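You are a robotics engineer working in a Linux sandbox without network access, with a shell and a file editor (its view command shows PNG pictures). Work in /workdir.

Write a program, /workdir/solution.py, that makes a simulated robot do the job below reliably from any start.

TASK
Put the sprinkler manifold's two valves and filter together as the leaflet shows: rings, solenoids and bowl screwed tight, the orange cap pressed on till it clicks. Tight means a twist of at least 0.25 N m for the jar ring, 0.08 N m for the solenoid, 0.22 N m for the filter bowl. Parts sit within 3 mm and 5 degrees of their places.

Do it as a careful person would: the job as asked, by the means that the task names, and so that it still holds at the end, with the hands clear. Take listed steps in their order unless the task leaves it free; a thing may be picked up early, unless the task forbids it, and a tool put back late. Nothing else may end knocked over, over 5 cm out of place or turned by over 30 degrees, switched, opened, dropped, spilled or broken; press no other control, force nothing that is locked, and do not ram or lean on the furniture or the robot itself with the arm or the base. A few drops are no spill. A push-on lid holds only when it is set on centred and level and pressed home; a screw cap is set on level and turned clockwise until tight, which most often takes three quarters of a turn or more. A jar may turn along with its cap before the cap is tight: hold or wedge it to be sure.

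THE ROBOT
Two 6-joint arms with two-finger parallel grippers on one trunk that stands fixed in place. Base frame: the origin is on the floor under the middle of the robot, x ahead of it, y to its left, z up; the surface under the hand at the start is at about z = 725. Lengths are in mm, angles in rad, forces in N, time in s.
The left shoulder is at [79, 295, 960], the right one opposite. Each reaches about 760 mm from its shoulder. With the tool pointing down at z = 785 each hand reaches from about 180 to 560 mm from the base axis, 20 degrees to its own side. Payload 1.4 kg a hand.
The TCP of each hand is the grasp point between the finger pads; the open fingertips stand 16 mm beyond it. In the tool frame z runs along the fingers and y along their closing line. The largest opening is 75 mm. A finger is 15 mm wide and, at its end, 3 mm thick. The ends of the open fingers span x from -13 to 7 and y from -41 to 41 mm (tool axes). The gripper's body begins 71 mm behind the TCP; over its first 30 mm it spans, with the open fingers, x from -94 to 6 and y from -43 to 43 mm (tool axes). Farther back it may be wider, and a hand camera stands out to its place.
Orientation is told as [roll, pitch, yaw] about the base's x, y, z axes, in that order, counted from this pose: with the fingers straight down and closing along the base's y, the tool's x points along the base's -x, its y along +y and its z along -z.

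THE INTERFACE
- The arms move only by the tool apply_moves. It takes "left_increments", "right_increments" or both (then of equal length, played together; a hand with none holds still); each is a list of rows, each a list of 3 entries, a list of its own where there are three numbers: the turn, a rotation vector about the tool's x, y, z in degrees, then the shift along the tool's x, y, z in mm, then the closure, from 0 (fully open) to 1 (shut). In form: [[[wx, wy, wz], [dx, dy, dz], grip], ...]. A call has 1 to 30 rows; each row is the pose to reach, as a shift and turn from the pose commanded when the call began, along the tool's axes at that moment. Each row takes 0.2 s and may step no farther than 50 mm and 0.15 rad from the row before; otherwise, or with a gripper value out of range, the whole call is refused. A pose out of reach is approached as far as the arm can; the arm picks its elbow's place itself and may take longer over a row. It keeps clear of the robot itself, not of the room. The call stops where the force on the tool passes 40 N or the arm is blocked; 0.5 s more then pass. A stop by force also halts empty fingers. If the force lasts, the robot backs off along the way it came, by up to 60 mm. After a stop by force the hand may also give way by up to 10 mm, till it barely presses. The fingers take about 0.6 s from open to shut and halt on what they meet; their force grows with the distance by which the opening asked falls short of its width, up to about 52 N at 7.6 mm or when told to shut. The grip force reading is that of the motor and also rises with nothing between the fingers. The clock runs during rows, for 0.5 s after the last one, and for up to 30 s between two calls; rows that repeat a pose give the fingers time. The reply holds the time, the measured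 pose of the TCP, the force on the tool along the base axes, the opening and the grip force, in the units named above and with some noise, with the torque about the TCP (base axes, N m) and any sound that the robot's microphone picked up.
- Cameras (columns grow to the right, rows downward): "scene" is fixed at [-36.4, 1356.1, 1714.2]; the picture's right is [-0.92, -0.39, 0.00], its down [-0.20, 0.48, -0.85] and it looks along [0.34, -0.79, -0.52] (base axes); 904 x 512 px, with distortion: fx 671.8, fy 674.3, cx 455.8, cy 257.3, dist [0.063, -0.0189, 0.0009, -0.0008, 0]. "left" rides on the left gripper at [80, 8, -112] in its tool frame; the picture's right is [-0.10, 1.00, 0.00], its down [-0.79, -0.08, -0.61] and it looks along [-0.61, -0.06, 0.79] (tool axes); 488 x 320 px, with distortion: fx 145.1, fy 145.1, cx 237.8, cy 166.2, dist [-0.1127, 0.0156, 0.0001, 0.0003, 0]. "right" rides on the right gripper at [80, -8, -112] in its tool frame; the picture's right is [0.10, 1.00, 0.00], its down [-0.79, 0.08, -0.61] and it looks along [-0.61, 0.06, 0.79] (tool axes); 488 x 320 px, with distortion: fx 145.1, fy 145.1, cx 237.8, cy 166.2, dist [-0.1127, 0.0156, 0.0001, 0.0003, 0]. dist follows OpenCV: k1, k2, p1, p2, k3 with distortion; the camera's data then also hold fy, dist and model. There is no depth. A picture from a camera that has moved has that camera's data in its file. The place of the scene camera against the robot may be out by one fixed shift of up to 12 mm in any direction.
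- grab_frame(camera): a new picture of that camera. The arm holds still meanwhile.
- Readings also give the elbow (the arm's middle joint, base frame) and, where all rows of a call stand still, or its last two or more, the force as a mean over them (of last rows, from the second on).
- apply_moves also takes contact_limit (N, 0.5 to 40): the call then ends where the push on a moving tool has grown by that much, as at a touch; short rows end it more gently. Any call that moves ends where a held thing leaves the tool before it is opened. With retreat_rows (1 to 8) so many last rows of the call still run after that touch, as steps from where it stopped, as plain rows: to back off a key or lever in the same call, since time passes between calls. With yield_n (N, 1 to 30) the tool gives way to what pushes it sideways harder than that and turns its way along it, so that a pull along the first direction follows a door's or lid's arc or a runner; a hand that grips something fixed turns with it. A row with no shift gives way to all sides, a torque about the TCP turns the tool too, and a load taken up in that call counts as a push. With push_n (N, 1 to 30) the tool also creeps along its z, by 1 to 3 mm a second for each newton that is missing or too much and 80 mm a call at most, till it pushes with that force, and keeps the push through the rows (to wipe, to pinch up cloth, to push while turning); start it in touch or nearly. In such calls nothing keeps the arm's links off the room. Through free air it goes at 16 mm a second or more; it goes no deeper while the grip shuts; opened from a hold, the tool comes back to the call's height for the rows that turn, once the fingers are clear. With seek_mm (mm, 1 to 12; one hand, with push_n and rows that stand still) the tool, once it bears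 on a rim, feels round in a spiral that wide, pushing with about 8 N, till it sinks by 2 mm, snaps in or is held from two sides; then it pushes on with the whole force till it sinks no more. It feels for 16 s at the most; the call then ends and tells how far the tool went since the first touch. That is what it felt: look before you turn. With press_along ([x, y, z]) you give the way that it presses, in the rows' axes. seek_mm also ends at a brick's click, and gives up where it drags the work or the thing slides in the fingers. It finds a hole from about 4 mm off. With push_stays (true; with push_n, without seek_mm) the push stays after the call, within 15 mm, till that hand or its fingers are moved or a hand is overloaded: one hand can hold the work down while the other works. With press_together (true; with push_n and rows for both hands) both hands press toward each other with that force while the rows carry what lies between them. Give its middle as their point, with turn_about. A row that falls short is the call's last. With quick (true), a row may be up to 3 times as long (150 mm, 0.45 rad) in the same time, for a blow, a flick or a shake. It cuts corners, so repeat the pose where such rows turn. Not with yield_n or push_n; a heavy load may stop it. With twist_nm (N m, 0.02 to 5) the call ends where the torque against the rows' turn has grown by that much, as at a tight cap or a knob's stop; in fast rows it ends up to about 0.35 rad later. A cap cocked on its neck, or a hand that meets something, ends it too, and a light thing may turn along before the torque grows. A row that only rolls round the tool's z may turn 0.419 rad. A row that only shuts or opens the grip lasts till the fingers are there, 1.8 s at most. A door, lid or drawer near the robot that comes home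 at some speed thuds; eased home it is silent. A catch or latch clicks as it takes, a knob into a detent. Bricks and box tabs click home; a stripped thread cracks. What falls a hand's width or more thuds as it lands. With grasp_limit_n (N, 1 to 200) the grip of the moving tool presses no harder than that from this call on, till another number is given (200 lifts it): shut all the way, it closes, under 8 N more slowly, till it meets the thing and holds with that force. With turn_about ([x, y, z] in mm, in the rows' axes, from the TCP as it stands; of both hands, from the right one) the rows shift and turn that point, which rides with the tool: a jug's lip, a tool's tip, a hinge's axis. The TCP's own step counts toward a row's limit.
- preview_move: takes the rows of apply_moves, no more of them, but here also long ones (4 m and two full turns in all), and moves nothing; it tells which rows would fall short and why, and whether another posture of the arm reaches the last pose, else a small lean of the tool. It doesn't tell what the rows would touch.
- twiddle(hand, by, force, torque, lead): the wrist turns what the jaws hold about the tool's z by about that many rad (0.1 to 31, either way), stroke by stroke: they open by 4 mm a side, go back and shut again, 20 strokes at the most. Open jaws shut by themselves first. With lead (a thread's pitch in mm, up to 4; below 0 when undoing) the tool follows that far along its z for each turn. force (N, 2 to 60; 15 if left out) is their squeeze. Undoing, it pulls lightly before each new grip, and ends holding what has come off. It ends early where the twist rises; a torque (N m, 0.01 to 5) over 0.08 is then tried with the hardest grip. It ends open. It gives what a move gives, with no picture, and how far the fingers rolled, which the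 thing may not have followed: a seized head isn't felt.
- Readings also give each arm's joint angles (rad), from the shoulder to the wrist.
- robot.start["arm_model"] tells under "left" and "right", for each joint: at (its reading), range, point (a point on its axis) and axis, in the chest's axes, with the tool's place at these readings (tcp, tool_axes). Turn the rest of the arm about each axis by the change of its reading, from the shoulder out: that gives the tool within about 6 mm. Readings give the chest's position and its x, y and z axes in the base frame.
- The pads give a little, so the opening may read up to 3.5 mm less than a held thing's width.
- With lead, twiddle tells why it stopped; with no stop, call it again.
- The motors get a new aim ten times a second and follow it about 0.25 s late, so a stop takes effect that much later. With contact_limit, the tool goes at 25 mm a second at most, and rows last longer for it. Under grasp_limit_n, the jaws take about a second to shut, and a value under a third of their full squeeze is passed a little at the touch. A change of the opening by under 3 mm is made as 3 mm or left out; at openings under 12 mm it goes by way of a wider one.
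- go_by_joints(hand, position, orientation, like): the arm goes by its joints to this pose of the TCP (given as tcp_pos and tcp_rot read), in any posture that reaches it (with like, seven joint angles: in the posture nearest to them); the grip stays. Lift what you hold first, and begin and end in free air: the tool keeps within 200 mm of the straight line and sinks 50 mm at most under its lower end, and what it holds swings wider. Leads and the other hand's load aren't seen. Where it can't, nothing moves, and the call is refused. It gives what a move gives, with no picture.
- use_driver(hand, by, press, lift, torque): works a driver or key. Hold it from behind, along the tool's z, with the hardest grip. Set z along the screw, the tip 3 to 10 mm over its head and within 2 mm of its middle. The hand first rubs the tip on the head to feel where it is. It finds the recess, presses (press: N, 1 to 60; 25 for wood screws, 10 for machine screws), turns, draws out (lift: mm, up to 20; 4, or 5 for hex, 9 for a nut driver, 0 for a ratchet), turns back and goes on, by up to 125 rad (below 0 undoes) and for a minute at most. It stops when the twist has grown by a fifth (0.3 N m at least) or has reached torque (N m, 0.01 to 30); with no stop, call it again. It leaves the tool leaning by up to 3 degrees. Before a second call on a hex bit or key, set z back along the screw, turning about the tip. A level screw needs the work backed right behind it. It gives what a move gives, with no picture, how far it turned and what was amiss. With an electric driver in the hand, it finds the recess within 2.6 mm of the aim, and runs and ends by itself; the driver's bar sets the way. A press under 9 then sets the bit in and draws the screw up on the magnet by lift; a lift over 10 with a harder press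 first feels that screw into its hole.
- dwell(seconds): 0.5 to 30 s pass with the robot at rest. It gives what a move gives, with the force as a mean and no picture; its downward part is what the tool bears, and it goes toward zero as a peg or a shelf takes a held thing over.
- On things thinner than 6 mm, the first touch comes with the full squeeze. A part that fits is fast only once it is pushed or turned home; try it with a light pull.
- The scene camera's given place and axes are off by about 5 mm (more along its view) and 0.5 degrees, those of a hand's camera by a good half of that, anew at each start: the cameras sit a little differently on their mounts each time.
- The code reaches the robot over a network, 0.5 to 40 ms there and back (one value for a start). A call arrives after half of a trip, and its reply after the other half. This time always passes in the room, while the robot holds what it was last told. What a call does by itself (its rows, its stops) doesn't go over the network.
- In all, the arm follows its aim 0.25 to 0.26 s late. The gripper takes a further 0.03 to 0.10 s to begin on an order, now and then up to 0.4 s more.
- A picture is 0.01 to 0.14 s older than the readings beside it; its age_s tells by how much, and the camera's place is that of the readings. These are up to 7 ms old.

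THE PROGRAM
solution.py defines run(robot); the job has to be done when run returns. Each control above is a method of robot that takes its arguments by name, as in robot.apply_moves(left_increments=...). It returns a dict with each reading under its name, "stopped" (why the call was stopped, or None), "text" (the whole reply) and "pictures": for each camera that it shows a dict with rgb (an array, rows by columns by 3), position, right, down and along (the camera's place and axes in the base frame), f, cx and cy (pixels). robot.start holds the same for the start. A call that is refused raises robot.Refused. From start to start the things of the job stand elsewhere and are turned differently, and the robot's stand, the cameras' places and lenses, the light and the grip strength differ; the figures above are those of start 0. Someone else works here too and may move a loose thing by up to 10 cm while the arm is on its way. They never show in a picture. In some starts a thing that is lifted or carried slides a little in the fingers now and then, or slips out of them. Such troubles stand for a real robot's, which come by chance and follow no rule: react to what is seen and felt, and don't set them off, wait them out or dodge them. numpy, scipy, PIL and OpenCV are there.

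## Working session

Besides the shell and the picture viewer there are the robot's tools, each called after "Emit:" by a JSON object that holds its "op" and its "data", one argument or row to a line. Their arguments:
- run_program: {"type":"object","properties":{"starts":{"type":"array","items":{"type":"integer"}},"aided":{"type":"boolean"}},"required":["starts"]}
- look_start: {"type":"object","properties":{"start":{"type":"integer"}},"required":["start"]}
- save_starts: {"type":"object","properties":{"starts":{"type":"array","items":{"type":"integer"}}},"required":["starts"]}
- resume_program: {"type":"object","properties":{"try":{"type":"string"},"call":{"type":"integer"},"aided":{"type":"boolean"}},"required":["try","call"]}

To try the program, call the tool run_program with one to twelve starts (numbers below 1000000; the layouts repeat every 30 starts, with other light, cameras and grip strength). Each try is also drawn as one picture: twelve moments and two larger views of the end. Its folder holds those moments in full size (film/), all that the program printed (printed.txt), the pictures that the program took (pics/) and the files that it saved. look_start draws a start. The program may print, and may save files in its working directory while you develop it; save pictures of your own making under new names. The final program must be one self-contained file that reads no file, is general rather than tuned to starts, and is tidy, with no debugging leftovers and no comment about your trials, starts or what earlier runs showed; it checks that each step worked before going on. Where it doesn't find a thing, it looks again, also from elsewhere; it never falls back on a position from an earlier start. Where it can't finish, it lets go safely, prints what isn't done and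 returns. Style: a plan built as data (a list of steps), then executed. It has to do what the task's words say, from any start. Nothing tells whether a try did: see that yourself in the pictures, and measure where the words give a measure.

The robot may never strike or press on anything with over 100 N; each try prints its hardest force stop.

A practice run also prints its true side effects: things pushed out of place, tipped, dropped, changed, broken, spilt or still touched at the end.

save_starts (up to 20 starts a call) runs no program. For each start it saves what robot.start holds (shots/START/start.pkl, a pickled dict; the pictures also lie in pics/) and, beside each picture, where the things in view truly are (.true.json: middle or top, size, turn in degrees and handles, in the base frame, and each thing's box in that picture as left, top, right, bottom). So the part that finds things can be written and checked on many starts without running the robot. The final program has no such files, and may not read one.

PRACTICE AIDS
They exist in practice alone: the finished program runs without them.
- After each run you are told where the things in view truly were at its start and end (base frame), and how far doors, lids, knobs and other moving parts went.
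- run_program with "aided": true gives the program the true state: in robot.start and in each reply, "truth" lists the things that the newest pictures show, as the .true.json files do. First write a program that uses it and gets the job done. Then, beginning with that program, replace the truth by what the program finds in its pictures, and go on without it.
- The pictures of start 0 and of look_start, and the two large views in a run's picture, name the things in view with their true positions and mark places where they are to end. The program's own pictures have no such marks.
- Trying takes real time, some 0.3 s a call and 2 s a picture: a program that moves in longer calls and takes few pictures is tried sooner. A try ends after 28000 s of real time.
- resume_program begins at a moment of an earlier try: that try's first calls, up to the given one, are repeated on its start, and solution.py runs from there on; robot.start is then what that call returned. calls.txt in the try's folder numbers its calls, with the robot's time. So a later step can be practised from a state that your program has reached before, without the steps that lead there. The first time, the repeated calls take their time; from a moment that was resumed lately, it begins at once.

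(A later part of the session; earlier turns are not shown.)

```bash
cd /workdir; wc -l src/*.py dev/*.py; cat src/a_geometry.py src/b_shapes.py
```

```text
   107 src/a_geometry.py
   145 src/b_shapes.py
   130 src/c_model.py
   155 src/d_vision.py
   292 src/e_arm.py
   267 src/f_bench.py
   208 src/h_plan.py
   225 src/i_skills.py
    92 dev/ba.py
    12 dev/build.py
    15 dev/dry.py
    75 dev/exp.py
    99 dev/harness.py
    34 dev/kin.py
    32 dev/leaf.py
    31 dev/mock.py
    42 dev/model.py
    30 dev/rig.py
    13 dev/t1.py
    59 dev/t10.py
    12 dev/t11.py
    11 dev/t12.py
    11 dev/t13.py
     2 dev/t14.py
    12 dev/t15.py
    16 dev/t16.py
    23 dev/t17.py
    12 dev/t18.py
    10 dev/t19.py
    12 dev/t2.py
     7 dev/t20.py
    14 dev/t21.py
    17 dev/t22.py
    23 dev/t3.py
    30 dev/t4.py
    14 dev/t5.py
    42 dev/t6.py
    12 dev/t7.py
    55 dev/t8.py
    15 dev/t9.py
    10 dev/tr.py
    12 dev/tt.py
    39 dev/util.py
   162 dev/vis.py
  2636 total
"""Put the sprinkler manifold together: two valves and a filter, in the order of the leaflet.

The board and the manifold are the landmarks: every hand picture is fitted to their model, which
calibrates the soft arms as they work. All parts are bodies of revolution. Each is found in the
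pictures, stood up or passed to the other hand by way of the bench where need be, set in its
place, screwed or pressed home, and looked at again.

Lengths are in mm and angles in rad; poses are 4 x 4 matrices in the frame of the bench.
"""
from dataclasses import dataclass, field
from itertools import islice, product

import cv2
import numpy as np
from scipy.ndimage import minimum_filter1d
from scipy.spatial.transform import Rotation


class Trouble(Exception):
    """A step has gone wrong; it may be tried again."""


# ---------------------------------------------------------------- geometry

X, Y, Z = EYE = np.eye(3)
DEG = np.pi / 180


def norm(v):
    return np.linalg.norm(v, axis=-1)


def unit(v):
    return v / (norm(v)[..., None] + 1e-12)


def grid(*axes):
    """All combinations of the values, one array for each axis."""
    return [a.ravel() for a in np.meshgrid(*axes, indexing="ij")]


def turn(axis, angle):
    """Rotation matrices about one unit axis."""
    k, angle = np.cross(EYE, axis), np.asarray(angle)[..., None, None]
    return EYE + np.sin(angle) * k + (1 - np.cos(angle)) * (k @ k)


def rotvec(rotation):
    return Rotation.from_matrix(rotation).as_rotvec()


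def frame(rotation=EYE, place=(0, 0, 0)):
    pose = np.zeros(np.broadcast_shapes(np.shape(rotation)[:-2], np.shape(place)[:-1]) + (4, 4))
    pose[..., :3, :3], pose[..., :3, 3], pose[..., 3, 3] = rotation, place, 1
    return pose


def shift(x=0, y=0, z=0):
    return frame(EYE, np.stack(np.broadcast_arrays(x, y, z), -1))


def moved(pose, offset):
    return frame(pose[..., :3, :3], pose[..., :3, 3] + offset)


def inverse(pose):
    back = np.swapaxes(pose[..., :3, :3], -1, -2)
    return frame(back, -(back @ pose[..., :3, 3:])[..., 0])


def carry(pose, points):
    """Points given in a frame, in the frame's parent; many poses take a list of points each."""
    place = pose[:3, 3] if pose.ndim == 2 else pose[..., None, :3, 3]
    return np.asarray(points, float) @ np.swapaxes(pose[..., :3, :3], -1, -2) + place


def twist(x, centre=np.zeros(3)):
    """The motion that turns by x[:3] about the centre and shifts by x[3:]."""
    rotation = Rotation.from_rotvec(x[..., :3]).as_matrix()
    return frame(rotation, centre - rotation @ centre + x[..., 3:])


def untwist(motion, centre):
    return np.r_[rotvec(motion[:3, :3]), carry(motion, centre) - centre]


def along(axis, place=(0, 0, 0)):
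    """Frames whose z is the axis."""
    heading = np.arctan2(axis[..., 1], axis[..., 0])
    return frame(turn(Z, heading) @ turn(Y, np.arccos(np.clip(axis[..., 2], -1, 1))), place)


def angle_between(a, b):
    return np.arccos(np.clip((a * b).sum(-1), -1, 1))


def spread(turns, shifts, axes=EYE):
    """The covariance of a twist, from its deviations about and along some axes."""
    sigma = np.r_[np.broadcast_to(turns, 3), np.broadcast_to(shifts, 3)]
    root = np.kron(np.eye(2), axes) * sigma
    return root @ root.T


def between(a, b, count):
    """Evenly spaced poses after a, up to b."""
    share = np.arange(1, count + 1)[:, None] / count
    return twist(share * untwist(b @ inverse(a), a[:3, 3]), a[:3, 3]) @ a
# ---------------------------------------------------------------- shapes

class Lathe:
    """A body of revolution about z. Its profile runs anticlockwise through (r, z) or
    (r, z, colour); a colour holds from that corner on."""

    def __init__(self, profile, around=40, lengthwise=5):
        self.corners = np.array([p[:2] for p in profile], float)
        colours = []
        for corner in profile[:-1]:
            colours.append(corner[2] if len(corner) > 2 else colours[-1])
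        self.colours = np.array(colours, float)
        self.around, self.lengthwise = around, lengthwise
        self.sides = np.diff(self.corners, axis=0)
        self.normals = unit(self.sides[:, ::-1] * [1, -1])
        r, z = self.corners.T
        self.middle = Z * (z.min() + z.max()) / 2
        self.radius = np.hypot(r, z - self.middle[2]).max()
        self.drums, levels = [], np.unique(z)
        walls = np.maximum(r[:-1], r[1:])
        for low, high in zip(levels, levels[1:]):
            rising, falling = (z[:-1] <= low) & (z[1:] >= high), (z[:-1] >= high) & (z[1:] <= low)
            drum = [walls[rising].max(), walls[falling].max(initial=-99), low, high]
            if self.drums and self.drums[-1][:2] == drum[:2]:
                drum[2] = self.drums.pop()[2]
            self.drums.append(drum)

    def distance(self, points, wider_than=0):
        """How far points are from the body, taken as a stack of drums; negative inside."""
        r, z = np.hypot(points[..., 0], points[..., 1]), points[..., 2]
        least = np.inf
        for outer, inner, low, high in self.drums:
            if outer > wider_than:
                a, b = np.maximum(r - outer, inner - r), np.maximum(low - z, z - high)
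                outside = np.hypot(np.maximum(a, 0), np.maximum(b, 0))
                least = np.minimum(least, outside + np.minimum(np.maximum(a, b), 0))
        return least

    def cast(self, eye, rays):
        """Distance, colour and normal where rays meet the surface."""
        nr, nz = self.normals.T
        r0, z0 = self.corners[:-1].T
        k = nr * r0 + nz * (z0 - eye[2])
        a = np.outer(rays[:, 0] ** 2 + rays[:, 1] ** 2, nr ** 2) - np.outer(rays[:, 2] ** 2, nz ** 2)
        b = np.outer(rays[:, :2] @ eye[:2], nr ** 2) + np.outer(rays[:, 2], nz * k)
        root = np.sqrt(np.maximum(b * b - a * (nr ** 2 * (eye[:2] @ eye[:2]) - k * k), 0))
        t = np.stack([-b - root, -b + root], 1) / np.where(abs(a) < 1e-12, 1e-12, a)[:, None]
        x, y, z = (eye[i] + t * rays[:, i, None, None] for i in range(3))
        dr, dz = np.sqrt(x * x + y * y) - r0, z - z0
        share = (dr * self.sides[:, 0] + dz * self.sides[:, 1]) / norm(self.sides) ** 2
        on_side = (t > 0) & (share >= 0) & (share <= 1) & (abs(dr * nr + dz * nz) < .01)
        t = np.where(on_side, t, np.inf).reshape(len(rays), -1)
        side, t = t.argmin(1) % len(nr), t.min(1)
        outward = unit(eye[:2] + rays[:, :2] * np.minimum(t, 1e4)[:, None])
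        return t, self.colours[side], np.c_[outward * nr[side, None], nz[side]]

    def outline(self, eye):
        """Points, directions and lengths of the rims and of the flanks as seen from the eye."""
        rims = self.corners[self.corners[:, 0] > 0]
        r, z = np.repeat(rims, self.around, 0).T
        a = np.tile(np.arange(self.around) * 2 * np.pi / self.around, len(rims))
        pieces = [(np.c_[r * np.cos(a), r * np.sin(a), z], np.c_[-np.sin(a), np.cos(a), 0 * a],
                   r * 2 * np.pi / self.around)]
        n = self.lengthwise
        for corner, side, normal in zip(self.corners, self.sides, self.normals):
            if normal[0] > .05:
                reach = corner[0] + normal[1] / normal[0] * (corner[1] - eye[2])
                half = np.arccos(np.clip(reach / (norm(eye[:2]) + 1e-9), -1, 1))
                for a in np.arctan2(eye[1], eye[0]) + np.array([half, -half]):
                    plane = np.array([[np.cos(a), np.sin(a), 0], Z])
                    pieces.append(((corner + (np.arange(n)[:, None] + .5) / n * side) @ plane,
                                   np.tile(unit(side) @ plane, (n, 1)), np.full(n, norm(side) / n)))
        return [np.concatenate(p) for p in zip(*pieces)]


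class Box:
    """A block between two values of x, y and z; a slope (normal, offset) may cut a piece off."""

    def __init__(self, x, y, z, colour=(np.nan,) * 3, counts=(8, 8, 1), slopes=()):
        low, high = np.sort([x, y, z]).T.astype(float)
        self.middle, self.half, self.radius = (low + high) / 2, (high - low) / 2, norm(high - low) / 2
        self.colour, self.counts = np.array(colour, float), counts
        self.normals = np.vstack([EYE, -EYE] + [s[0] for s in slopes])
        self.offsets = np.r_[high, -low, [s[1] for s in slopes]]

    def distance(self, points):
        beyond = abs(points - self.middle) - self.half
        return norm(np.maximum(beyond, 0)) + np.minimum(beyond.max(-1), 0)

    def cast(self, eye, rays):
        rate = rays @ self.normals.T
        t = (self.offsets - self.normals @ eye) / np.where(abs(rate) < 1e-12, 1e-12, rate)
        entries = np.where(rate < 0, t, -np.inf)
        enter, leave = entries.max(1), np.where(rate >= 0, t, np.inf).min(1)
        return (np.where((enter < leave) & (enter > 0), enter, np.inf),
                np.broadcast_to(self.colour, rays.shape), self.normals[entries.argmax(1)])

    def outline(self, eye):
        pieces = []
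        for i, n in enumerate(self.counts):
            spans = [(-1, 1)] * 3
            spans[i] = (2 * np.arange(n) + 1) / n - 1
            pieces.append((self.middle + np.stack(grid(*spans), 1) * self.half,
                           np.tile(EYE[i], (4 * n, 1)), np.full(4 * n, 2 * self.half[i] / n)))
        return [np.concatenate(p) for p in zip(*pieces)]


def placed(pose, bodies):
    """A body is a pair of shape and pose."""
    return [(shape, pose @ own) for shape, own in bodies]


def cast(bodies, eye, rays):
    """Distance, shaded colour and number of the first body that each ray meets."""
    depth, colour = np.full(len(rays), np.inf), np.full(rays.shape, np.nan)
    owner = np.full(len(rays), -1)
    for i, (shape, pose) in enumerate(bodies):
        middle = carry(pose, shape.middle) - eye
        ahead = rays @ middle
        near = np.flatnonzero((middle @ middle - ahead ** 2 < shape.radius ** 2)
                              & (ahead - shape.radius < depth) & (ahead + shape.radius > 0))
        if len(near):
            t, paint, normal = shape.cast((eye - pose[:3, 3]) @ pose[:3, :3], rays[near] @ pose[:3, :3])
            hit = t < depth[near]
            near = near[hit]
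            depth[near], owner[near] = t[hit], i
            colour[near] = paint[hit] * (.78 + .22 * normal[hit] @ pose[2, :3])[:, None]
    return depth, colour, owner


def gaps(bodies, points, radii, far=30):
    """The room between each ball and the bodies, told up to far."""
    flat = points.reshape(-1, 3)
    radii = np.broadcast_to(radii, points.shape[:-1]).ravel()
    room = np.full(len(flat), float(far))
    low, high = flat.min(0) - radii.max() - far, flat.max(0) + radii.max() + far
    squares = (flat * flat).sum(1)
    for shape, pose in bodies:
        middle = carry(pose, shape.middle)
        if norm(middle - np.clip(middle, low, high)) < shape.radius:
            near = np.flatnonzero(squares - 2 * flat @ middle + middle @ middle
                                  < (shape.radius + radii + far) ** 2)
            local = (flat[near] - pose[:3, 3]) @ pose[:3, :3]
            room[near] = np.minimum(room[near], shape.distance(local) - radii[near])
    return room.reshape(points.shape[:-1])
```

```bash
cd /workdir; cat src/c_model.py src/d_vision.py
```

```text
# ---------------------------------------------------------------- the bench and the parts

WOOD, CLOTH, PLATE, CLEAT = (185, 150, 100), (105, 125, 102), (62, 66, 76), (160, 112, 68)
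HOUSING, PIPE, LABEL, PEG = (42, 46, 42), (205, 203, 198), (175, 170, 160), (150, 112, 70)
RED, WHITE, GREY, GREEN = (165, 52, 42), (200, 200, 195), (105, 108, 112), (42, 100, 55)
BLACK, YELLOW, MESH, ORANGE = (36, 36, 36), (200, 165, 25), (105, 95, 78), (205, 95, 25)
BLUE, STEEL, HOLE, RUST = (40, 75, 145), (165, 165, 162), (14, 14, 14), (110, 45, 5)
SHADE, MIRROR = (50, 52, 55), (np.nan,) * 3

# The board's frame has its origin in the middle of its top; the manifold's frame is the same
# when it stands midway between its cleats.
BOARD_TOP, BOARD_HALF, BOARD_THICK = 737, (140, 325), 12
PORTS = {"middle valve": (40, 0), "right valve": (40, -86), "filter": (40, 86)}
PEGS = [(-92, 128, 4.7, 6.2), (-92, 80, 4.7, 6.2), (-92, -87.8, 4.1, 13.5),
        (-92, -149.8, 4.1, 13.5), (-8, -286.2, 9.1, 9)]
GASKET_STAND = (-8, -212, 8)


def board_bodies():
    (x, y), here = BOARD_HALF, frame()
    bodies = [(Box((-x, x), (-y, y), (-BOARD_THICK, 0), WOOD, (40, 90, 1)), here),
              (Box((-23.8, -13), (-30, 30), (0, 5.8), CLEAT, (4, 14, 2)), here)]
    bodies += [(Box((15.3, 75.3), (123 * s, 133.8 * s), (0, 5.8), CLEAT, (14, 4, 2)), here)
               for s in (1, -1)]
    bodies += [(Lathe([(r, 0, PEG), (r, h), (0, h)], 12, 2), shift(x, y)) for x, y, r, h in PEGS]
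    socket = Lathe([(8.3, 0, PEG), (8.3, 8.3), (4.1, 8.3, (50, 35, 20)), (4.1, 0), (0, 0)], 16, 2)
    stand = Lathe([(22.5, 0, PEG), (22.5, 8), (19.8, 8), (19.8, 12, CLEAT), (0, 12)], 24, 1)
    return bodies + [(socket, shift(-92, 22)), (socket, shift(-92, -26)),
                     (stand, shift(*GASKET_STAND[:2]))]


VALVE = Lathe([(24.8, 5, HOUSING), (24.8, 50), (21.4, 50), (21.4, 43), (15.4, 43, HOLE), (15.4, 30),
               (8.8, 30), (8.8, 34.8, (130, 130, 128)), (4.6, 34.8, HOLE), (0, 34.8)])
FILTER_HEAD = Lathe([(20.1, 5, HOUSING), (20.1, 33), (24.4, 33), (24.4, 37), (20.1, 37), (20.1, 50),
                     (13.1, 50, HOLE), (13.1, 20), (0, 20)])
MOUTHS = {name: (FILTER_HEAD if name == "filter" else VALVE, shift(*place)) for name, place in PORTS.items()}


def manifold_bodies():
    outlet = Lathe([(0, 0, HOUSING), (14, 0), (14, 11), (12.5, 11), (12.5, 75)], 24)
    pipe = [(0, -109, PIPE), (16, -109)]
    for start in (-64.4, 21.6):
        pipe += [(16, start), (12.6, start), (12.6, start + 42.8), (16, start + 42.8)]
    pipe = Lathe(pipe + [(16, 107.7), (0, 107.7)], 20, 8)
    bodies = [(Box((-12, 102), (-122, 122), (0, 5), PLATE, (25, 50, 1)), frame()),
              (pipe, frame(turn(X, -90 * DEG), (86.3, 0, 21)))]
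    for name, (x, y) in PORTS.items():
        bodies += [MOUTHS[name],
                   (outlet, frame(turn(Y, 90 * DEG), (-9.7, y, 21))),
                   (Box((-6.6, 2.2), (y - 35.2, y - 16.6), (5, 5.2), LABEL, (4, 6, 1)), frame())]
    return bodies


BOARD, MANIFOLD = board_bodies(), manifold_bodies()
TABLE = [(Box((-330, 330), (-600, 600), (-60, -BOARD_THICK), CLOTH), frame())]
# Room that is left to the leaflet behind the board and to the tray and the cloths beside it.
SURROUNDINGS = [(Box((0, 30), (-185, 260), (0, 320)), frame(turn(Y, 15 * DEG), (148, 0, -12))),
                (Box((-200, 200), (345, 650), (-12, 35)), frame()),
                (Box((-200, 300), (-650, -370), (-12, 20)), frame())]


@dataclass(eq=False)
class Kind:
    """A kind of part. Its frame has the origin at its foot and z along its axis."""
    name: str
    count: int
    shape: Lathe
    bands: tuple                # where it may be held: (radius, from z, to z)
    squeeze: float              # N
    reversible: bool = False    # both ends are alike

    @property
    def length(self):
        return 2 * self.shape.middle[2]

    @property
    def radius(self):
        return self.shape.corners[:, 0].max()


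DIAPHRAGM = Kind("diaphragm", 2, Lathe([
    (0, 0, WHITE), (9, 0), (9, 8, RED), (20.9, 8), (20.9, 11), (9.6, 11, WHITE), (9.6, 19.3),
    (4.55, 19.3), (4.55, 26), (0, 26)]), ((9.6, 11, 19.3),), 4)
SPRING = Kind("spring", 2, Lathe([
    (5.3, 0, STEEL), (6.8, 0), (6.8, 18), (5.3, 18), (5.3, 0)], 24), ((6.8, 0, 18),), 8, True)
BONNET = Kind("bonnet", 2, Lathe([
    (0, 20, SHADE), (13, 20), (13, 0, GREY), (20.9, 0), (20.9, 6), (16.3, 6), (16.3, 28.3),
    (12.4, 28.3), (12.4, 46), (8.2, 46, SHADE), (8.2, 37, HOLE), (0, 37)]),
    ((16.3, 6, 28.3), (12.4, 28.3, 46)), 25)
RING = Kind("jar ring", 2, Lathe([
    (25.3, 0, GREEN), (29.4, 0), (29.4, 17.5), (16.9, 17.5), (16.9, 15, (20, 45, 25)), (25.3, 15),
    (25.3, 0)]), ((29.4, 0, 17.5),), 25)
PLUNGER = Kind("plunger", 2, Lathe([
    (0, 0, STEEL), (3, 0), (4, 1, MIRROR), (4, 29, STEEL), (3, 30), (0, 30)], 16),
    ((4, 1, 29),), 15, True)
SOLENOID = Kind("solenoid", 2, Lathe([
    (0, 6, HOLE), (4.4, 6), (4.4, 0, BLACK), (7.4, 0), (7.4, 8.5), (12.55, 8.5),
    (12.55, 20.4, YELLOW), (12.55, 37, BLACK), (12.55, 46), (0, 46)], 32), ((12.55, 8.5, 46),), 25)
GASKET = Kind("gasket", 1, Lathe([
    (20.5, 0, BLUE), (25.1, 0), (25.1, 3.8), (20.5, 3.8), (20.5, 0)]), ((25.1, 0, 3.8),), 4, True)
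SCREEN = Kind("filter screen", 1, Lathe([
    (9.9, 0, YELLOW), (12.65, 0), (12.65, 7), (12.3, 7, MESH), (12.3, 63, YELLOW), (12.65, 63),
    (12.65, 70), (9.9, 70, SHADE), (9.9, 0)], 32, 8), ((12.65, 0, 70),), 10, True)
BOWL = Kind("filter bowl", 1, Lathe([
    (0, 70, HOLE), (16, 70), (16, 15), (21, 15), (21, 0, BLACK), (24.1, 0), (24.1, 17.8), (18.9, 17.8),
    (18.9, 78), (15, 80), (7.5, 80), (7.5, 91), (0, 91)], 40, 8), ((18.9, 17.8, 78),), 35)
CAP = Kind("orange cap", 1, Lathe([
    (0, 12, RUST), (7.8, 12), (7.8, 0, ORANGE), (11.8, 0), (11.8, 15), (0, 15)], 32),
    ((11.8, 0, 15),), 25)
KINDS = [DIAPHRAGM, SPRING, BONNET, RING, PLUNGER, SOLENOID, GASKET, SCREEN, BOWL, CAP]


@dataclass(eq=False)
class Part:
    kind: Kind
    pose: np.ndarray
    port: str = None            # where it is fitted
    views: list = field(default_factory=list)   # pictures of it where it lies now

    @property
    def body(self):
        return self.kind.shape, self.pose

    @property
    def middle(self):
        return carry(self.pose, self.kind.shape.middle)

    @property
    def axis(self):
        return self.pose[:3, 2]
# ---------------------------------------------------------------- pictures and edges

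class View:
    """A picture with its lens and the pose of its camera."""

    def __init__(self, picture):
        self.image = picture["rgb"].astype(np.float32)
        self.size = np.array(self.image.shape[1::-1])
        self.focal = np.array([picture["f"], picture.get("fy", picture["f"])])
        self.centre = np.array([picture["cx"], picture["cy"]])
        self.distortion = np.array(picture.get("dist", np.zeros(5)), float)
        u, _, v = np.linalg.svd(np.array([picture[k] for k in ("right", "down", "along")]).T)
        self.pose = frame(u @ v, picture["position"])
        self.hands = []         # the bodies of the robot that may be in the way
        self.colours = None     # see colour_evidence

    @property
    def eye(self):
        return self.pose[:3, 3]

    def project(self, points):
        local = (points - self.eye) @ self.pose[:3, :3]
        x = local[..., :2] / np.maximum(local[..., 2:], 1e-3)
        in_range = (abs(x) < .75 * self.size / self.focal).all(-1, keepdims=True)
        k1, k2, p1, p2, k3 = self.distortion
        rr = (x * x).sum(-1, keepdims=True)
        x = x * (1 + rr * (k1 + rr * (k2 + rr * k3)) + 2 * (x @ [[p2], [p1]])) + rr * [p2, p1]
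        return np.where(in_range, x * self.focal + self.centre, -999.)

    def rays(self, pixels):
        x = ((pixels - self.centre) / self.focal).reshape(-1, 1, 2)
        x = cv2.undistortPointsIter(x, EYE, self.distortion, None, None, (1, 20, 0))[:, 0]
        return unit(np.c_[x, np.ones(len(x))]) @ self.pose[:3, :3].T

    def shows(self, pixels, border=2):
        return ((pixels > border) & (pixels < self.size - 1 - border)).all(-1)

    def sample(self, pixels, image=None):
        image = self.image if image is None else image
        count = pixels.size // 2
        rows = np.resize(pixels.astype(np.float32), (-(-count // 1024), 1024, 2))
        values = cv2.remap(image, rows, None, cv2.INTER_LINEAR, borderMode=cv2.BORDER_REPLICATE)
        return values.reshape((-1,) + image.shape[2:])[:count].reshape(pixels.shape[:-1] + image.shape[2:])

    def pixels(self, step):
        return np.stack(grid(*(np.arange(step // 2, n, step, dtype=float) for n in self.size)), 1)

    def balance(self, bodies):
        """Take out the colour cast: the board, the first of the bodies, is to look like wood."""
        pixels = self.pixels(8)
        colours = self.sample(pixels)[cast(bodies + self.hands, self.eye, self.rays(pixels))[2] == 0]
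        colours = colours[colours[:, 0] > 1.2 * colours[:, 2]]
        if len(colours) > 20:
            self.image = self.image * (WOOD / np.median(colours, 0)).astype(np.float32)


class Edges:
    """Points of a model's outline, each with the places across it where the picture has an edge."""
    STEP = .5

    def __init__(self, view, points, directions, lengths, reach, colours):
        """colours are those expected on the two sides, NaN where they aren't known."""
        self.view, self.points = view, points
        self.pixels, tangents, scale = self.project(view, points, directions)
        self.normals = tangents[:, ::-1] * [1, -1]
        self.weights = np.minimum(lengths * scale, 6) / 3
        half = int(reach / self.STEP)
        steps = np.arange(-half - 4, half + 5)[:, None] * self.STEP
        line = self.pixels[:, None] + steps * self.normals[:, None]
        aside = (np.clip(self.weights, .3, 1.5)[:, None] * tangents)[:, None]
        seen = (view.sample(line) + view.sample(line + aside) + view.sample(line - aside)) / 3
        change, expected = seen[:, 6:-2] - seen[:, 2:-6], colours[1] - colours[0]
        known = ~np.isnan(expected[:, :1])
        size = norm(change)
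        agreeing = np.where(known, (change * unit(np.nan_to_num(expected))[:, None]).sum(2), size)
        strength = np.maximum(agreeing, 0) ** 2 / (size + 1e-6)
        ratio = np.log((np.stack([seen[:, :-8], seen[:, 8:]]) + 12) / (colours[:, :, None] + 12))
        light = ratio.mean(-1, keepdims=True)
        unlike = np.nan_to_num((light[..., 0] / .55) ** 2 + (norm(ratio - light) / .25) ** 2).sum(0)
        a, b, c = strength[:, :-2], strength[:, 1:-1], strength[:, 2:]
        faint = 6 + .15 * np.where(known, norm(expected)[:, None], 40)
        quality = np.where((b >= a) & (b > c), b * b / (b * b + faint ** 2) / (1 + unlike[:, 1:-1] / 2), 0)
        best = np.argsort(-quality, axis=1)[:, :4]
        fine = np.clip((a - c) / 2 / np.minimum(a - 2 * b + c, -1e-6), -.5, .5)
        self.offsets = (best + 1 - half + np.take_along_axis(fine, best, 1)) * self.STEP
        self.quality = np.take_along_axis(quality, best, 1)

    @staticmethod
    def project(view, points, directions):
        pixels = view.project(points)
        step = (view.project(points + .1 * directions) - pixels) * 10
        return pixels, unit(step), norm(step)

    def slopes(self, centre):
        """How far each point moves across its edge as the model twists about the centre."""
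        push = np.stack([((self.view.project(self.points + .1 * axis) - self.pixels) * self.normals).sum(1)
                         for axis in EYE], 1) * 10
        return np.c_[np.cross(self.points - centre, push), push]


def find_edges(view, bodies, others, reach, above=-np.inf):
    """Look for the visible outline of the bodies, up to reach pixels from where it should be."""
    pieces = []
    for i, (shape, pose) in enumerate(bodies):
        points, directions, lengths = shape.outline(carry(inverse(pose), view.eye))
        pieces.append((carry(pose, points), directions @ pose[:3, :3].T, lengths, np.full(len(points), i)))
    points, directions, lengths, owners = (np.concatenate(p) for p in zip(*pieces))
    pixels, tangents, scale = Edges.project(view, points, directions)
    everything, distance = bodies + others + view.hands, norm(points - view.eye)
    keep = np.flatnonzero(view.shows(pixels, 4) & (lengths * scale > .25) & (points[:, 2] > above))
    keep = keep[cast(everything, view.eye, unit(points[keep] - view.eye))[0] > distance[keep] - 1.5]
    if len(keep) < 3:
        return None
    across = .8 * tangents[keep, ::-1] * [1, -1]
    depth, colours, seen = cast(everything, view.eye, view.rays(np.r_[pixels[keep] - across, pixels[keep] + across]))
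    depth, colours, seen = depth.reshape(2, -1), colours.reshape(2, -1, 3), seen.reshape(2, -1)
    hidden = ((seen >= len(bodies)) & (depth < distance[keep] - 3)).any(0)
    useful = (seen == owners[keep]).any(0) & ~hidden & ~(norm(colours[1] - colours[0]) < 12)
    if useful.sum() < 3:
        return None
    keep = keep[useful]
    edges = Edges(view, points[keep], directions[keep], lengths[keep], reach, colours[:, useful])
    edges.owners = owners[keep]
    return edges


def fit_edges(edge_sets, slopes, prior, covariance, reach):
    """The motion that best lays the outlines on their edges, the pictures' information about it
    and the share of the outline that found an edge."""
    offsets, quality, weights = (np.concatenate([getattr(e, name) for e in edge_sets])
                                 for name in ("offsets", "quality", "weights"))
    stiffness, x = np.linalg.inv(covariance), np.zeros(len(prior))
    for width in np.repeat(np.geomspace(reach / 2, .7, 5), 3):
        miss = offsets - (slopes @ x)[:, None]
        belief = quality * np.exp(-.5 * (miss / width) ** 2)
        belief *= weights[:, None] * np.sqrt(quality) / (belief.sum(1, keepdims=True) + .08)
        information = slopes.T @ (slopes * belief.sum(1)[:, None]) / width ** 2
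        pull = slopes.T @ (belief * miss).sum(1) / width ** 2 + stiffness @ (prior - x)
        x = x + np.linalg.solve(information + stiffness, pull)
    return x, information, belief.sum() / weights.sum()


def fit_bodies(views, bodies, others, centre, covariance, reaches=(5, 3), **options):
    """The motion about the centre that lays the bodies on their edges in the views."""
    motion, information, share = frame(), np.zeros((6, 6)), 0.
    for reach in reaches:
        found = [find_edges(view, placed(motion, bodies), others, reach, **options) for view in views]
        found = [edges for edges in found if edges]
        if not found:
            break
        middle = carry(motion, centre)
        x, information, share = fit_edges(found, np.vstack([e.slopes(middle) for e in found]),
                                          untwist(inverse(motion), middle), covariance, reach)
        motion = twist(x, middle) @ motion
    return motion, information, share
```

```bash
cd /workdir; cat src/e_arm.py
```

```text
# ---------------------------------------------------------------- the arms

SIDES = {"left": 1, "right": -1}
FINGERS_DOWN = np.diag([-1., 1, -1])
# Each joint: where it sits on the link before, its axis and its angle at a reading of zero.
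LINKS = [((0, 0, 0), Z, 0), ((20, 0, 0), Y, 0), ((0, 0, 264), Y, -np.pi / 2),
         ((245, 0, 60), Y, -np.pi / 2), ((0, 0, -74), X, 0), ((0, 0, 0), Z, 0)]
FLANGE = frame(FINGERS_DOWN, (-44, 0, -166.3))
MASSES = [(1, (0, 0, 132), 1.4), (2, (120, 0, 50), 1.), (3, (20, 0, -50), .45),
          (4, (0, 0, -30), .4), (5, (-5, 0, -80), .7)]
LOWEST = np.array([-2.5, -1.535, .55, -1.535, -1.535, -2.059])
HIGHEST = np.array([2.5, 2.059, 3.054, 1.535, 1.535, 2.059])
STIFFNESS = np.array([500, 350, 500, 25, 12, 30])      # N m/rad
FULL_OPENING = 75
# A finger along the tool's z: (z, its edge toward -x, its thickness). Its other edge is at x = 6.5.
FINGER = np.array([(-58, -75, 22.6), (-48, -65, 22.6), (-32, -48.5, 15.1), (-12, -30, 6.5),
                   (2, -16.5, 3.9), (16, -6, 2)])
# The fingers' and the motor's outline as the hand's camera sees it: (x, y from the pad, z).
FINGER_OUTLINE = [[(-52.7, 2.5, -36.2), (-34.1, 1.2, -16.2), (-17.8, -.1, .8), (-5.3, -.4, 12.8)],
                  [(7, 1.8, 13.3), (6.9, 3.9, 1.8), (6.7, 6.5, -12.2), (6.5, 15.1, -32.2),
                   (6.5, 22.6, -50.2), (7.9, 22.6, -62.2)]]
MOTOR_OUTLINE = [(-43.4, 28.9, -97.2), (-39.9, 27.9, -132.2)]
FINGER_SHAPES = [Box((-75, 7), (0, 24 * s), (-60, 15), BLACK, slopes=[((-.72, 0, .69), 15.5), ((0, .95 * s, .3), 7)])
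                 for s in (1, -1)]
PALM = [(Box((-94, 8), (-48, 48), (-90, -58), BLACK), frame()),
        (Lathe([(0, -270, BLACK), (31, -270), (31, -84), (0, -84)]), shift(-44)),
        (Box((0, 106), (-24, 24), (-160, -118), BLACK), frame())]


def link_frames(angles, shoulder):
    """The frames of the six links and of the tool."""
    frames = [shoulder]
    for i, (place, axis, zero) in enumerate(LINKS):
        frames.append(frames[-1] @ frame(turn(axis, angles[..., i] + zero), place))
    return frames[1:] + [frames[-1] @ FLANGE]


def joint_angles(tool, shoulder):
    """The angles that put the tool at a pose; NaN out of reach."""
    wrist = inverse(shoulder) @ tool @ inverse(FLANGE)
    x, y, z = np.moveaxis(wrist[..., :3, 3], -1, 0)
    swing = np.arctan2(y, x)
    rest = turn(Z, -swing) @ wrist[..., :3, :3]
    pitch = np.arctan2(rest[..., 0, 2], rest[..., 2, 2])
    out, up = np.hypot(x, y) - 20 + 74 * np.sin(pitch), z + 74 * np.cos(pitch)
    upper, lower = 264, np.hypot(245, 60)
    cosine = (out ** 2 + up ** 2 - upper ** 2 - lower ** 2) / (2 * upper * lower)
    bend = np.where(abs(cosine) < 1, np.arccos(np.clip(cosine, -1, 1)), np.nan)
    lift = np.arctan2(out, up) - np.arctan2(lower * np.sin(bend), upper + lower * cosine)
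    elbow = bend + np.arctan2(60, 245)
    return np.stack([swing, lift, elbow, (pitch - lift - elbow + 2 * np.pi) % (2 * np.pi) - np.pi,
                     np.arcsin(np.clip(-rest[..., 1, 2], -1, 1)),
                     np.arctan2(rest[..., 1, 0], rest[..., 1, 1])], -1)


def gravity_torques(angles):
    frames = link_frames(np.nan_to_num(angles), frame())
    torques = np.zeros(np.shape(angles))
    for link, place, mass in MASSES:
        centre = (frames[link] @ np.r_[place, 1])[..., :3]
        for j in range(1, link + 1):
            lever, axis = centre - frames[j][..., :3, 3], frames[j][..., :3, :3] @ LINKS[j][1]
            torques[..., j] += 9.81e-3 * mass * (lever[..., 0] * axis[..., 1] - lever[..., 1] * axis[..., 0])
    return torques


def slack(angles):
    """The least distance of the joints from their limits; -1 out of reach."""
    return np.nan_to_num(np.minimum(angles - LOWEST, HIGHEST - angles).min(-1), nan=-1)


def tool_pose(place, heading=0., tilt=0.):
    """The fingers point down, then are tilted up toward the heading."""
    return frame(turn(Z, heading) @ turn(Y, -np.asarray(tilt)) @ FINGERS_DOWN, place)


def finger_balls(opening):
    """Balls (x, y, z, radius) that stand for the two fingers."""
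    balls = []
    for z in (14.8, 10, 4, -3, -11, -20, -30, -41, -52):
        edge, thick = (np.interp(z, FINGER[:, 0], FINGER[:, i]) for i in (1, 2))
        radius = min(thick / 2, 4)
        count = int((6.5 - edge) / (radius + 5)) + 2
        for x, y in product(np.linspace(edge + radius, 6.5 - radius, count), {radius, thick - radius}):
            balls += [(x, s * (opening / 2 + y), z, radius) for s in (1, -1)]
    return np.array(balls)


def hand_balls(opening):
    """Balls for the fingers, the palm, the motor, the camera and its bracket."""
    palm = np.stack(grid(np.linspace(-86, -2, 7), np.linspace(-40, 40, 6), (-76, -95), [9]), 1)
    motor = np.stack(grid([-44], [0], (-115, -140, -166), [36]), 1)
    camera = np.stack(grid((76, 88, 100), (-18, -6, 6, 18), (-110, -122, -134), [6]), 1)
    bracket = np.stack(grid((0, 20, 40, 60), [0], [-135], [17]), 1)
    return np.vstack([finger_balls(opening), palm, motor, camera, bracket])


class Calibration:
    """Where a hand's camera truly is, given the joints' readings: a Kalman filter over the errors
    of the shoulder's place, of the joints' zeros, their sag and their play, and of the camera's seat."""
    BASE, ZERO, SAG, PLAY, SEAT = (slice(i, i + 6) for i in range(0, 30, 6))

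    def __init__(self, shoulder, mount):
        self.shoulder, self.mount = shoulder, mount
        self.sigma = np.r_[[.8 * DEG] * 3, 18, 18, 5, [1.7 * DEG] * 6, np.array([.01, .3, .3, .6, .6, .6]) * DEG,
                           np.array([.07, .08, .1, .2, .2, .15]) * DEG, [.4 * DEG] * 3, 2, 2, 3.5]
        self.state, self.covariance = np.zeros(30), np.diag(self.sigma ** 2)

    def ends(self, state):
        return self.shoulder @ twist(state[..., self.BASE]), twist(state[..., self.SEAT]) @ self.mount

    def bent(self, angles, state):
        angles = angles + state[..., self.ZERO] + state[..., self.PLAY]
        return angles + state[..., self.SAG] * gravity_torques(angles)

    def camera(self, angles, state=None):
        state = self.state if state is None else state
        shoulder, seat = self.ends(state)
        return link_frames(self.bent(angles, state), shoulder)[-1] @ seat

    def angles(self, camera):
        """The readings at which the camera is at a pose."""
        shoulder, seat = self.ends(self.state)
        true = joint_angles(camera @ inverse(seat), shoulder)
        return true - self.state[self.ZERO] - self.state[self.PLAY] - self.state[self.SAG] * gravity_torques(true)

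    def travel(self, change):
        """What was known of the joints' play fades as they move."""
        kept = np.ones(30)
        kept[self.PLAY] = np.exp(-abs(change) / .05 - norm(change) / .5)
        self.state *= kept
        self.covariance = self.covariance * np.outer(kept, kept) + np.diag((1 - kept ** 2) * self.sigma ** 2)

    def loosen(self, play):
        """The board may have slid on the table."""
        self.covariance[self.BASE, self.BASE] += spread((0, 0, play / 600), (play, play, 0))

    def slopes(self, angles):
        """How the camera twists about its own place with each error."""
        here, steps = self.camera(angles), self.sigma * 1e-3
        there = self.camera(angles, self.state + np.diag(steps))
        return np.c_[rotvec(there[:, :3, :3] @ here[:3, :3].T), there[:, :3, 3] - here[:3, 3]].T / steps

    def doubt(self, angles):
        slopes = self.slopes(angles)
        return slopes @ self.covariance @ slopes.T

    def learn(self, angles, camera, noise):
        before = self.state
        for _ in range(3):
            here, slopes = self.camera(angles), self.slopes(angles)
            gain = self.covariance @ slopes.T @ np.linalg.inv(slopes @ self.covariance @ slopes.T + noise)
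            miss = untwist(camera @ inverse(here), here[:3, 3]) + slopes @ (self.state - before)
            self.state = before + gain @ miss
        covariance = self.covariance - gain @ slopes @ self.covariance
        self.covariance = (covariance + covariance.T) / 2


class Arm:
    """One arm, moved in true poses of its tool."""

    def __init__(self, robot, hand):
        self.robot, self.hand, self.side = robot, hand, SIDES[hand]
        self.shoulder = shift(*np.add(robot.start["chest position"], (60, 300 * self.side, 0)))
        self.reply = robot.start
        self.command = self.reading
        self.readings = joint_angles(self.reading, self.shoulder)
        self.mount = inverse(self.reading) @ View(robot.start["pictures"][hand]).pose
        self.calibration = Calibration(self.shoulder, self.mount)
        self.closure, self.adrift = 0., True
        self.part = self.hold = None    # the held part and its pose in the tool's frame

    def __getitem__(self, name):
        return self.reply[f"{self.hand}_{name}"]

    @property
    def reading(self):
        return frame(Rotation.from_euler("xyz", self["tcp_rot"]).as_matrix() @ FINGERS_DOWN, self["tcp_pos"])

    @property
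    def pose(self):
        return self.tool_at(self.readings)

    @property
    def aim(self):
        return self.tool_at(joint_angles(self.command, self.shoulder))

    def tool_at(self, angles):
        return self.calibration.camera(angles) @ inverse(self.mount)

    def angles_for(self, tool):
        return self.calibration.angles(tool @ self.mount)

    def bodies(self, tool):
        half = self["opening"] / 2
        return placed(tool, PALM + [(shape, shift(y=s * half)) for shape, s in zip(FINGER_SHAPES, (1, -1))])

    def link_balls(self, angles):
        """Centres of balls of about 40 mm radius along the arm, from the elbow to the wrist."""
        frames = link_frames(angles, self.shoulder)
        return np.concatenate([carry(frames[2], [(x, 0, 55) for x in range(0, 250, 49)]),
                               carry(frames[3], [(20, 0, -40), (40, 0, -74)])], -2)

    def take_in(self, reply):
        self.reply = reply
        angles = joint_angles(self.reading, self.shoulder)
        self.calibration.travel(angles - self.readings)
        self.readings = angles

    def go_by_joints(self, command):
        """The only move that sets the commanded pose outright."""
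        orientation = Rotation.from_matrix(command[:3, :3] @ FINGERS_DOWN).as_euler("xyz")
        self.take_in(self.robot.go_by_joints(hand=self.hand, position=command[:3, 3].tolist(),
                                             orientation=orientation.tolist()))
        self.command, self.adrift = command, False

    def play(self, commands, **options):
        """Run through poses as the robot reads them; tell whether the arm got to the end."""
        for first in range(0, len(commands), 30):
            steps = inverse(self.command) @ commands[first:first + 30]
            rows = [[(rotvec(s[:3, :3]) / DEG).tolist(), s[:3, 3].tolist(), self.closure] for s in steps]
            self.take_in(self.robot.apply_moves(**{self.hand + "_increments": rows}, **options))
            self.command = commands[first + len(steps) - 1]
            if self.reply["stopped"]:
                note("stopped", self.hand, self.reply["stopped"])  #dbg
                self.command, self.adrift = self.reading, True
                return False
        return True

    def follow(self, path, pace=30, **options):
        """Run along a list of joint readings, at most pace mm a row, starting and ending gently."""
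        pace = np.repeat(np.broadcast_to(pace, len(path)), 12)
        path = np.vstack([joint_angles(self.command, self.shoulder), path])
        if slack(path[1:]).min() < -.03 or np.isnan(path).any():
            raise Trouble("a move is out of reach")
        share = np.linspace(0, len(path) - 1, len(pace) + 1)
        path = np.stack([np.interp(share, np.arange(len(path)), a) for a in path.T], 1)
        poses = link_frames(path, self.shoulder)[-1]
        turns = norm(rotvec(poses[1:, :3, :3] @ np.swapaxes(poses[:-1, :3, :3], 1, 2)))
        rows = np.r_[0, np.cumsum(np.maximum(norm(np.diff(poses[:, :3, 3], axis=0)) / pace, turns / .11) + 1e-6)]
        speeds = np.ones(int(rows[-1]) + 2)
        speeds[[0, -1]] = .5
        marks = np.cumsum(speeds) / speeds.sum() * rows[-1]
        angles = np.stack([np.interp(marks, rows, a) for a in path.T], 1)
        return self.play(link_frames(angles, self.shoulder)[-1], **options)

    def through(self, tools, **options):
        """Run through true poses, one a row."""
        angles = self.angles_for(np.asarray(tools))
        if slack(angles).min() < -.03:
            raise Trouble("a move is out of reach")
        return self.play(link_frames(angles, self.shoulder)[-1], **options)

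    def straight(self, tool, pace=10, **options):
        start = self.aim
        count = int(norm(tool[:3, 3] - start[:3, 3]) / 10) + 2
        return self.follow(self.angles_for(between(start, tool, count)), pace, **options)

    def give(self, angles, point, force):
        """How far the soft joints give when the hand pushes on a point with a force."""
        frames = link_frames(angles, self.shoulder)
        torques = [f[:3, :3] @ link[1] @ np.cross(point - f[:3, 3], force) for f, link in zip(frames, LINKS)]
        return np.array(torques) / 1000 / STIFFNESS

    def set_opening(self, opening):
        self.closure = float(np.clip(1 - opening / FULL_OPENING, 0, 1))
        self.play(np.array([self.command]))

    def squeeze(self, force):
        self.closure = 1.
        self.play(np.array([self.command] * 2), grasp_limit_n=force)

    def find_fingers(self, views):
        """Measure the camera's place on the hand by the outline of the open fingers."""
        lines = [np.add(line, (0, FULL_OPENING / 2, 0)) for line in FINGER_OUTLINE] + [np.array(MOTOR_OUTLINE)]
        share = np.linspace(.12, .88, 7)[:, None]
        sides = [(a * [1, s, 1], b * [1, s, 1])[::s] for line in lines for a, b in zip(line, line[1:]) for s in (1, -1)]
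        points = np.vstack([a + share * (b - a) for a, b in sides])
        directions = np.repeat([unit(b - a) for a, b in sides], len(share), 0)
        colours = np.repeat([[(28, 28, 28)], [(110, 110, 100)]], len(points), 1).astype(float)
        motion = frame()
        for reach in (8, 5, 3):
            found = [Edges(v, carry(v.pose @ inverse(self.mount) @ motion, points),
                           directions @ (v.pose @ inverse(self.mount))[:3, :3].T,
                           np.full(len(points), 3.), reach, colours) for v in views]
            slopes = np.vstack([e.slopes(e.view.eye) @ np.kron(np.eye(2), e.view.pose[:3, :3]) for e in found])
            in_camera = inverse(self.mount) @ motion @ self.mount
            x, _, share_found = fit_edges(found, slopes, untwist(inverse(in_camera), np.zeros(3)),
                                          spread(.3 * DEG, 2.5) * len(views) ** -1, reach)
            motion = self.mount @ twist(x) @ in_camera @ inverse(self.mount)
        note("fingers", self.hand, untwist(motion, np.zeros(3)) * ([57] * 3 + [1] * 3), share_found)  #dbg
        self.mount = inverse(motion) @ self.mount
```

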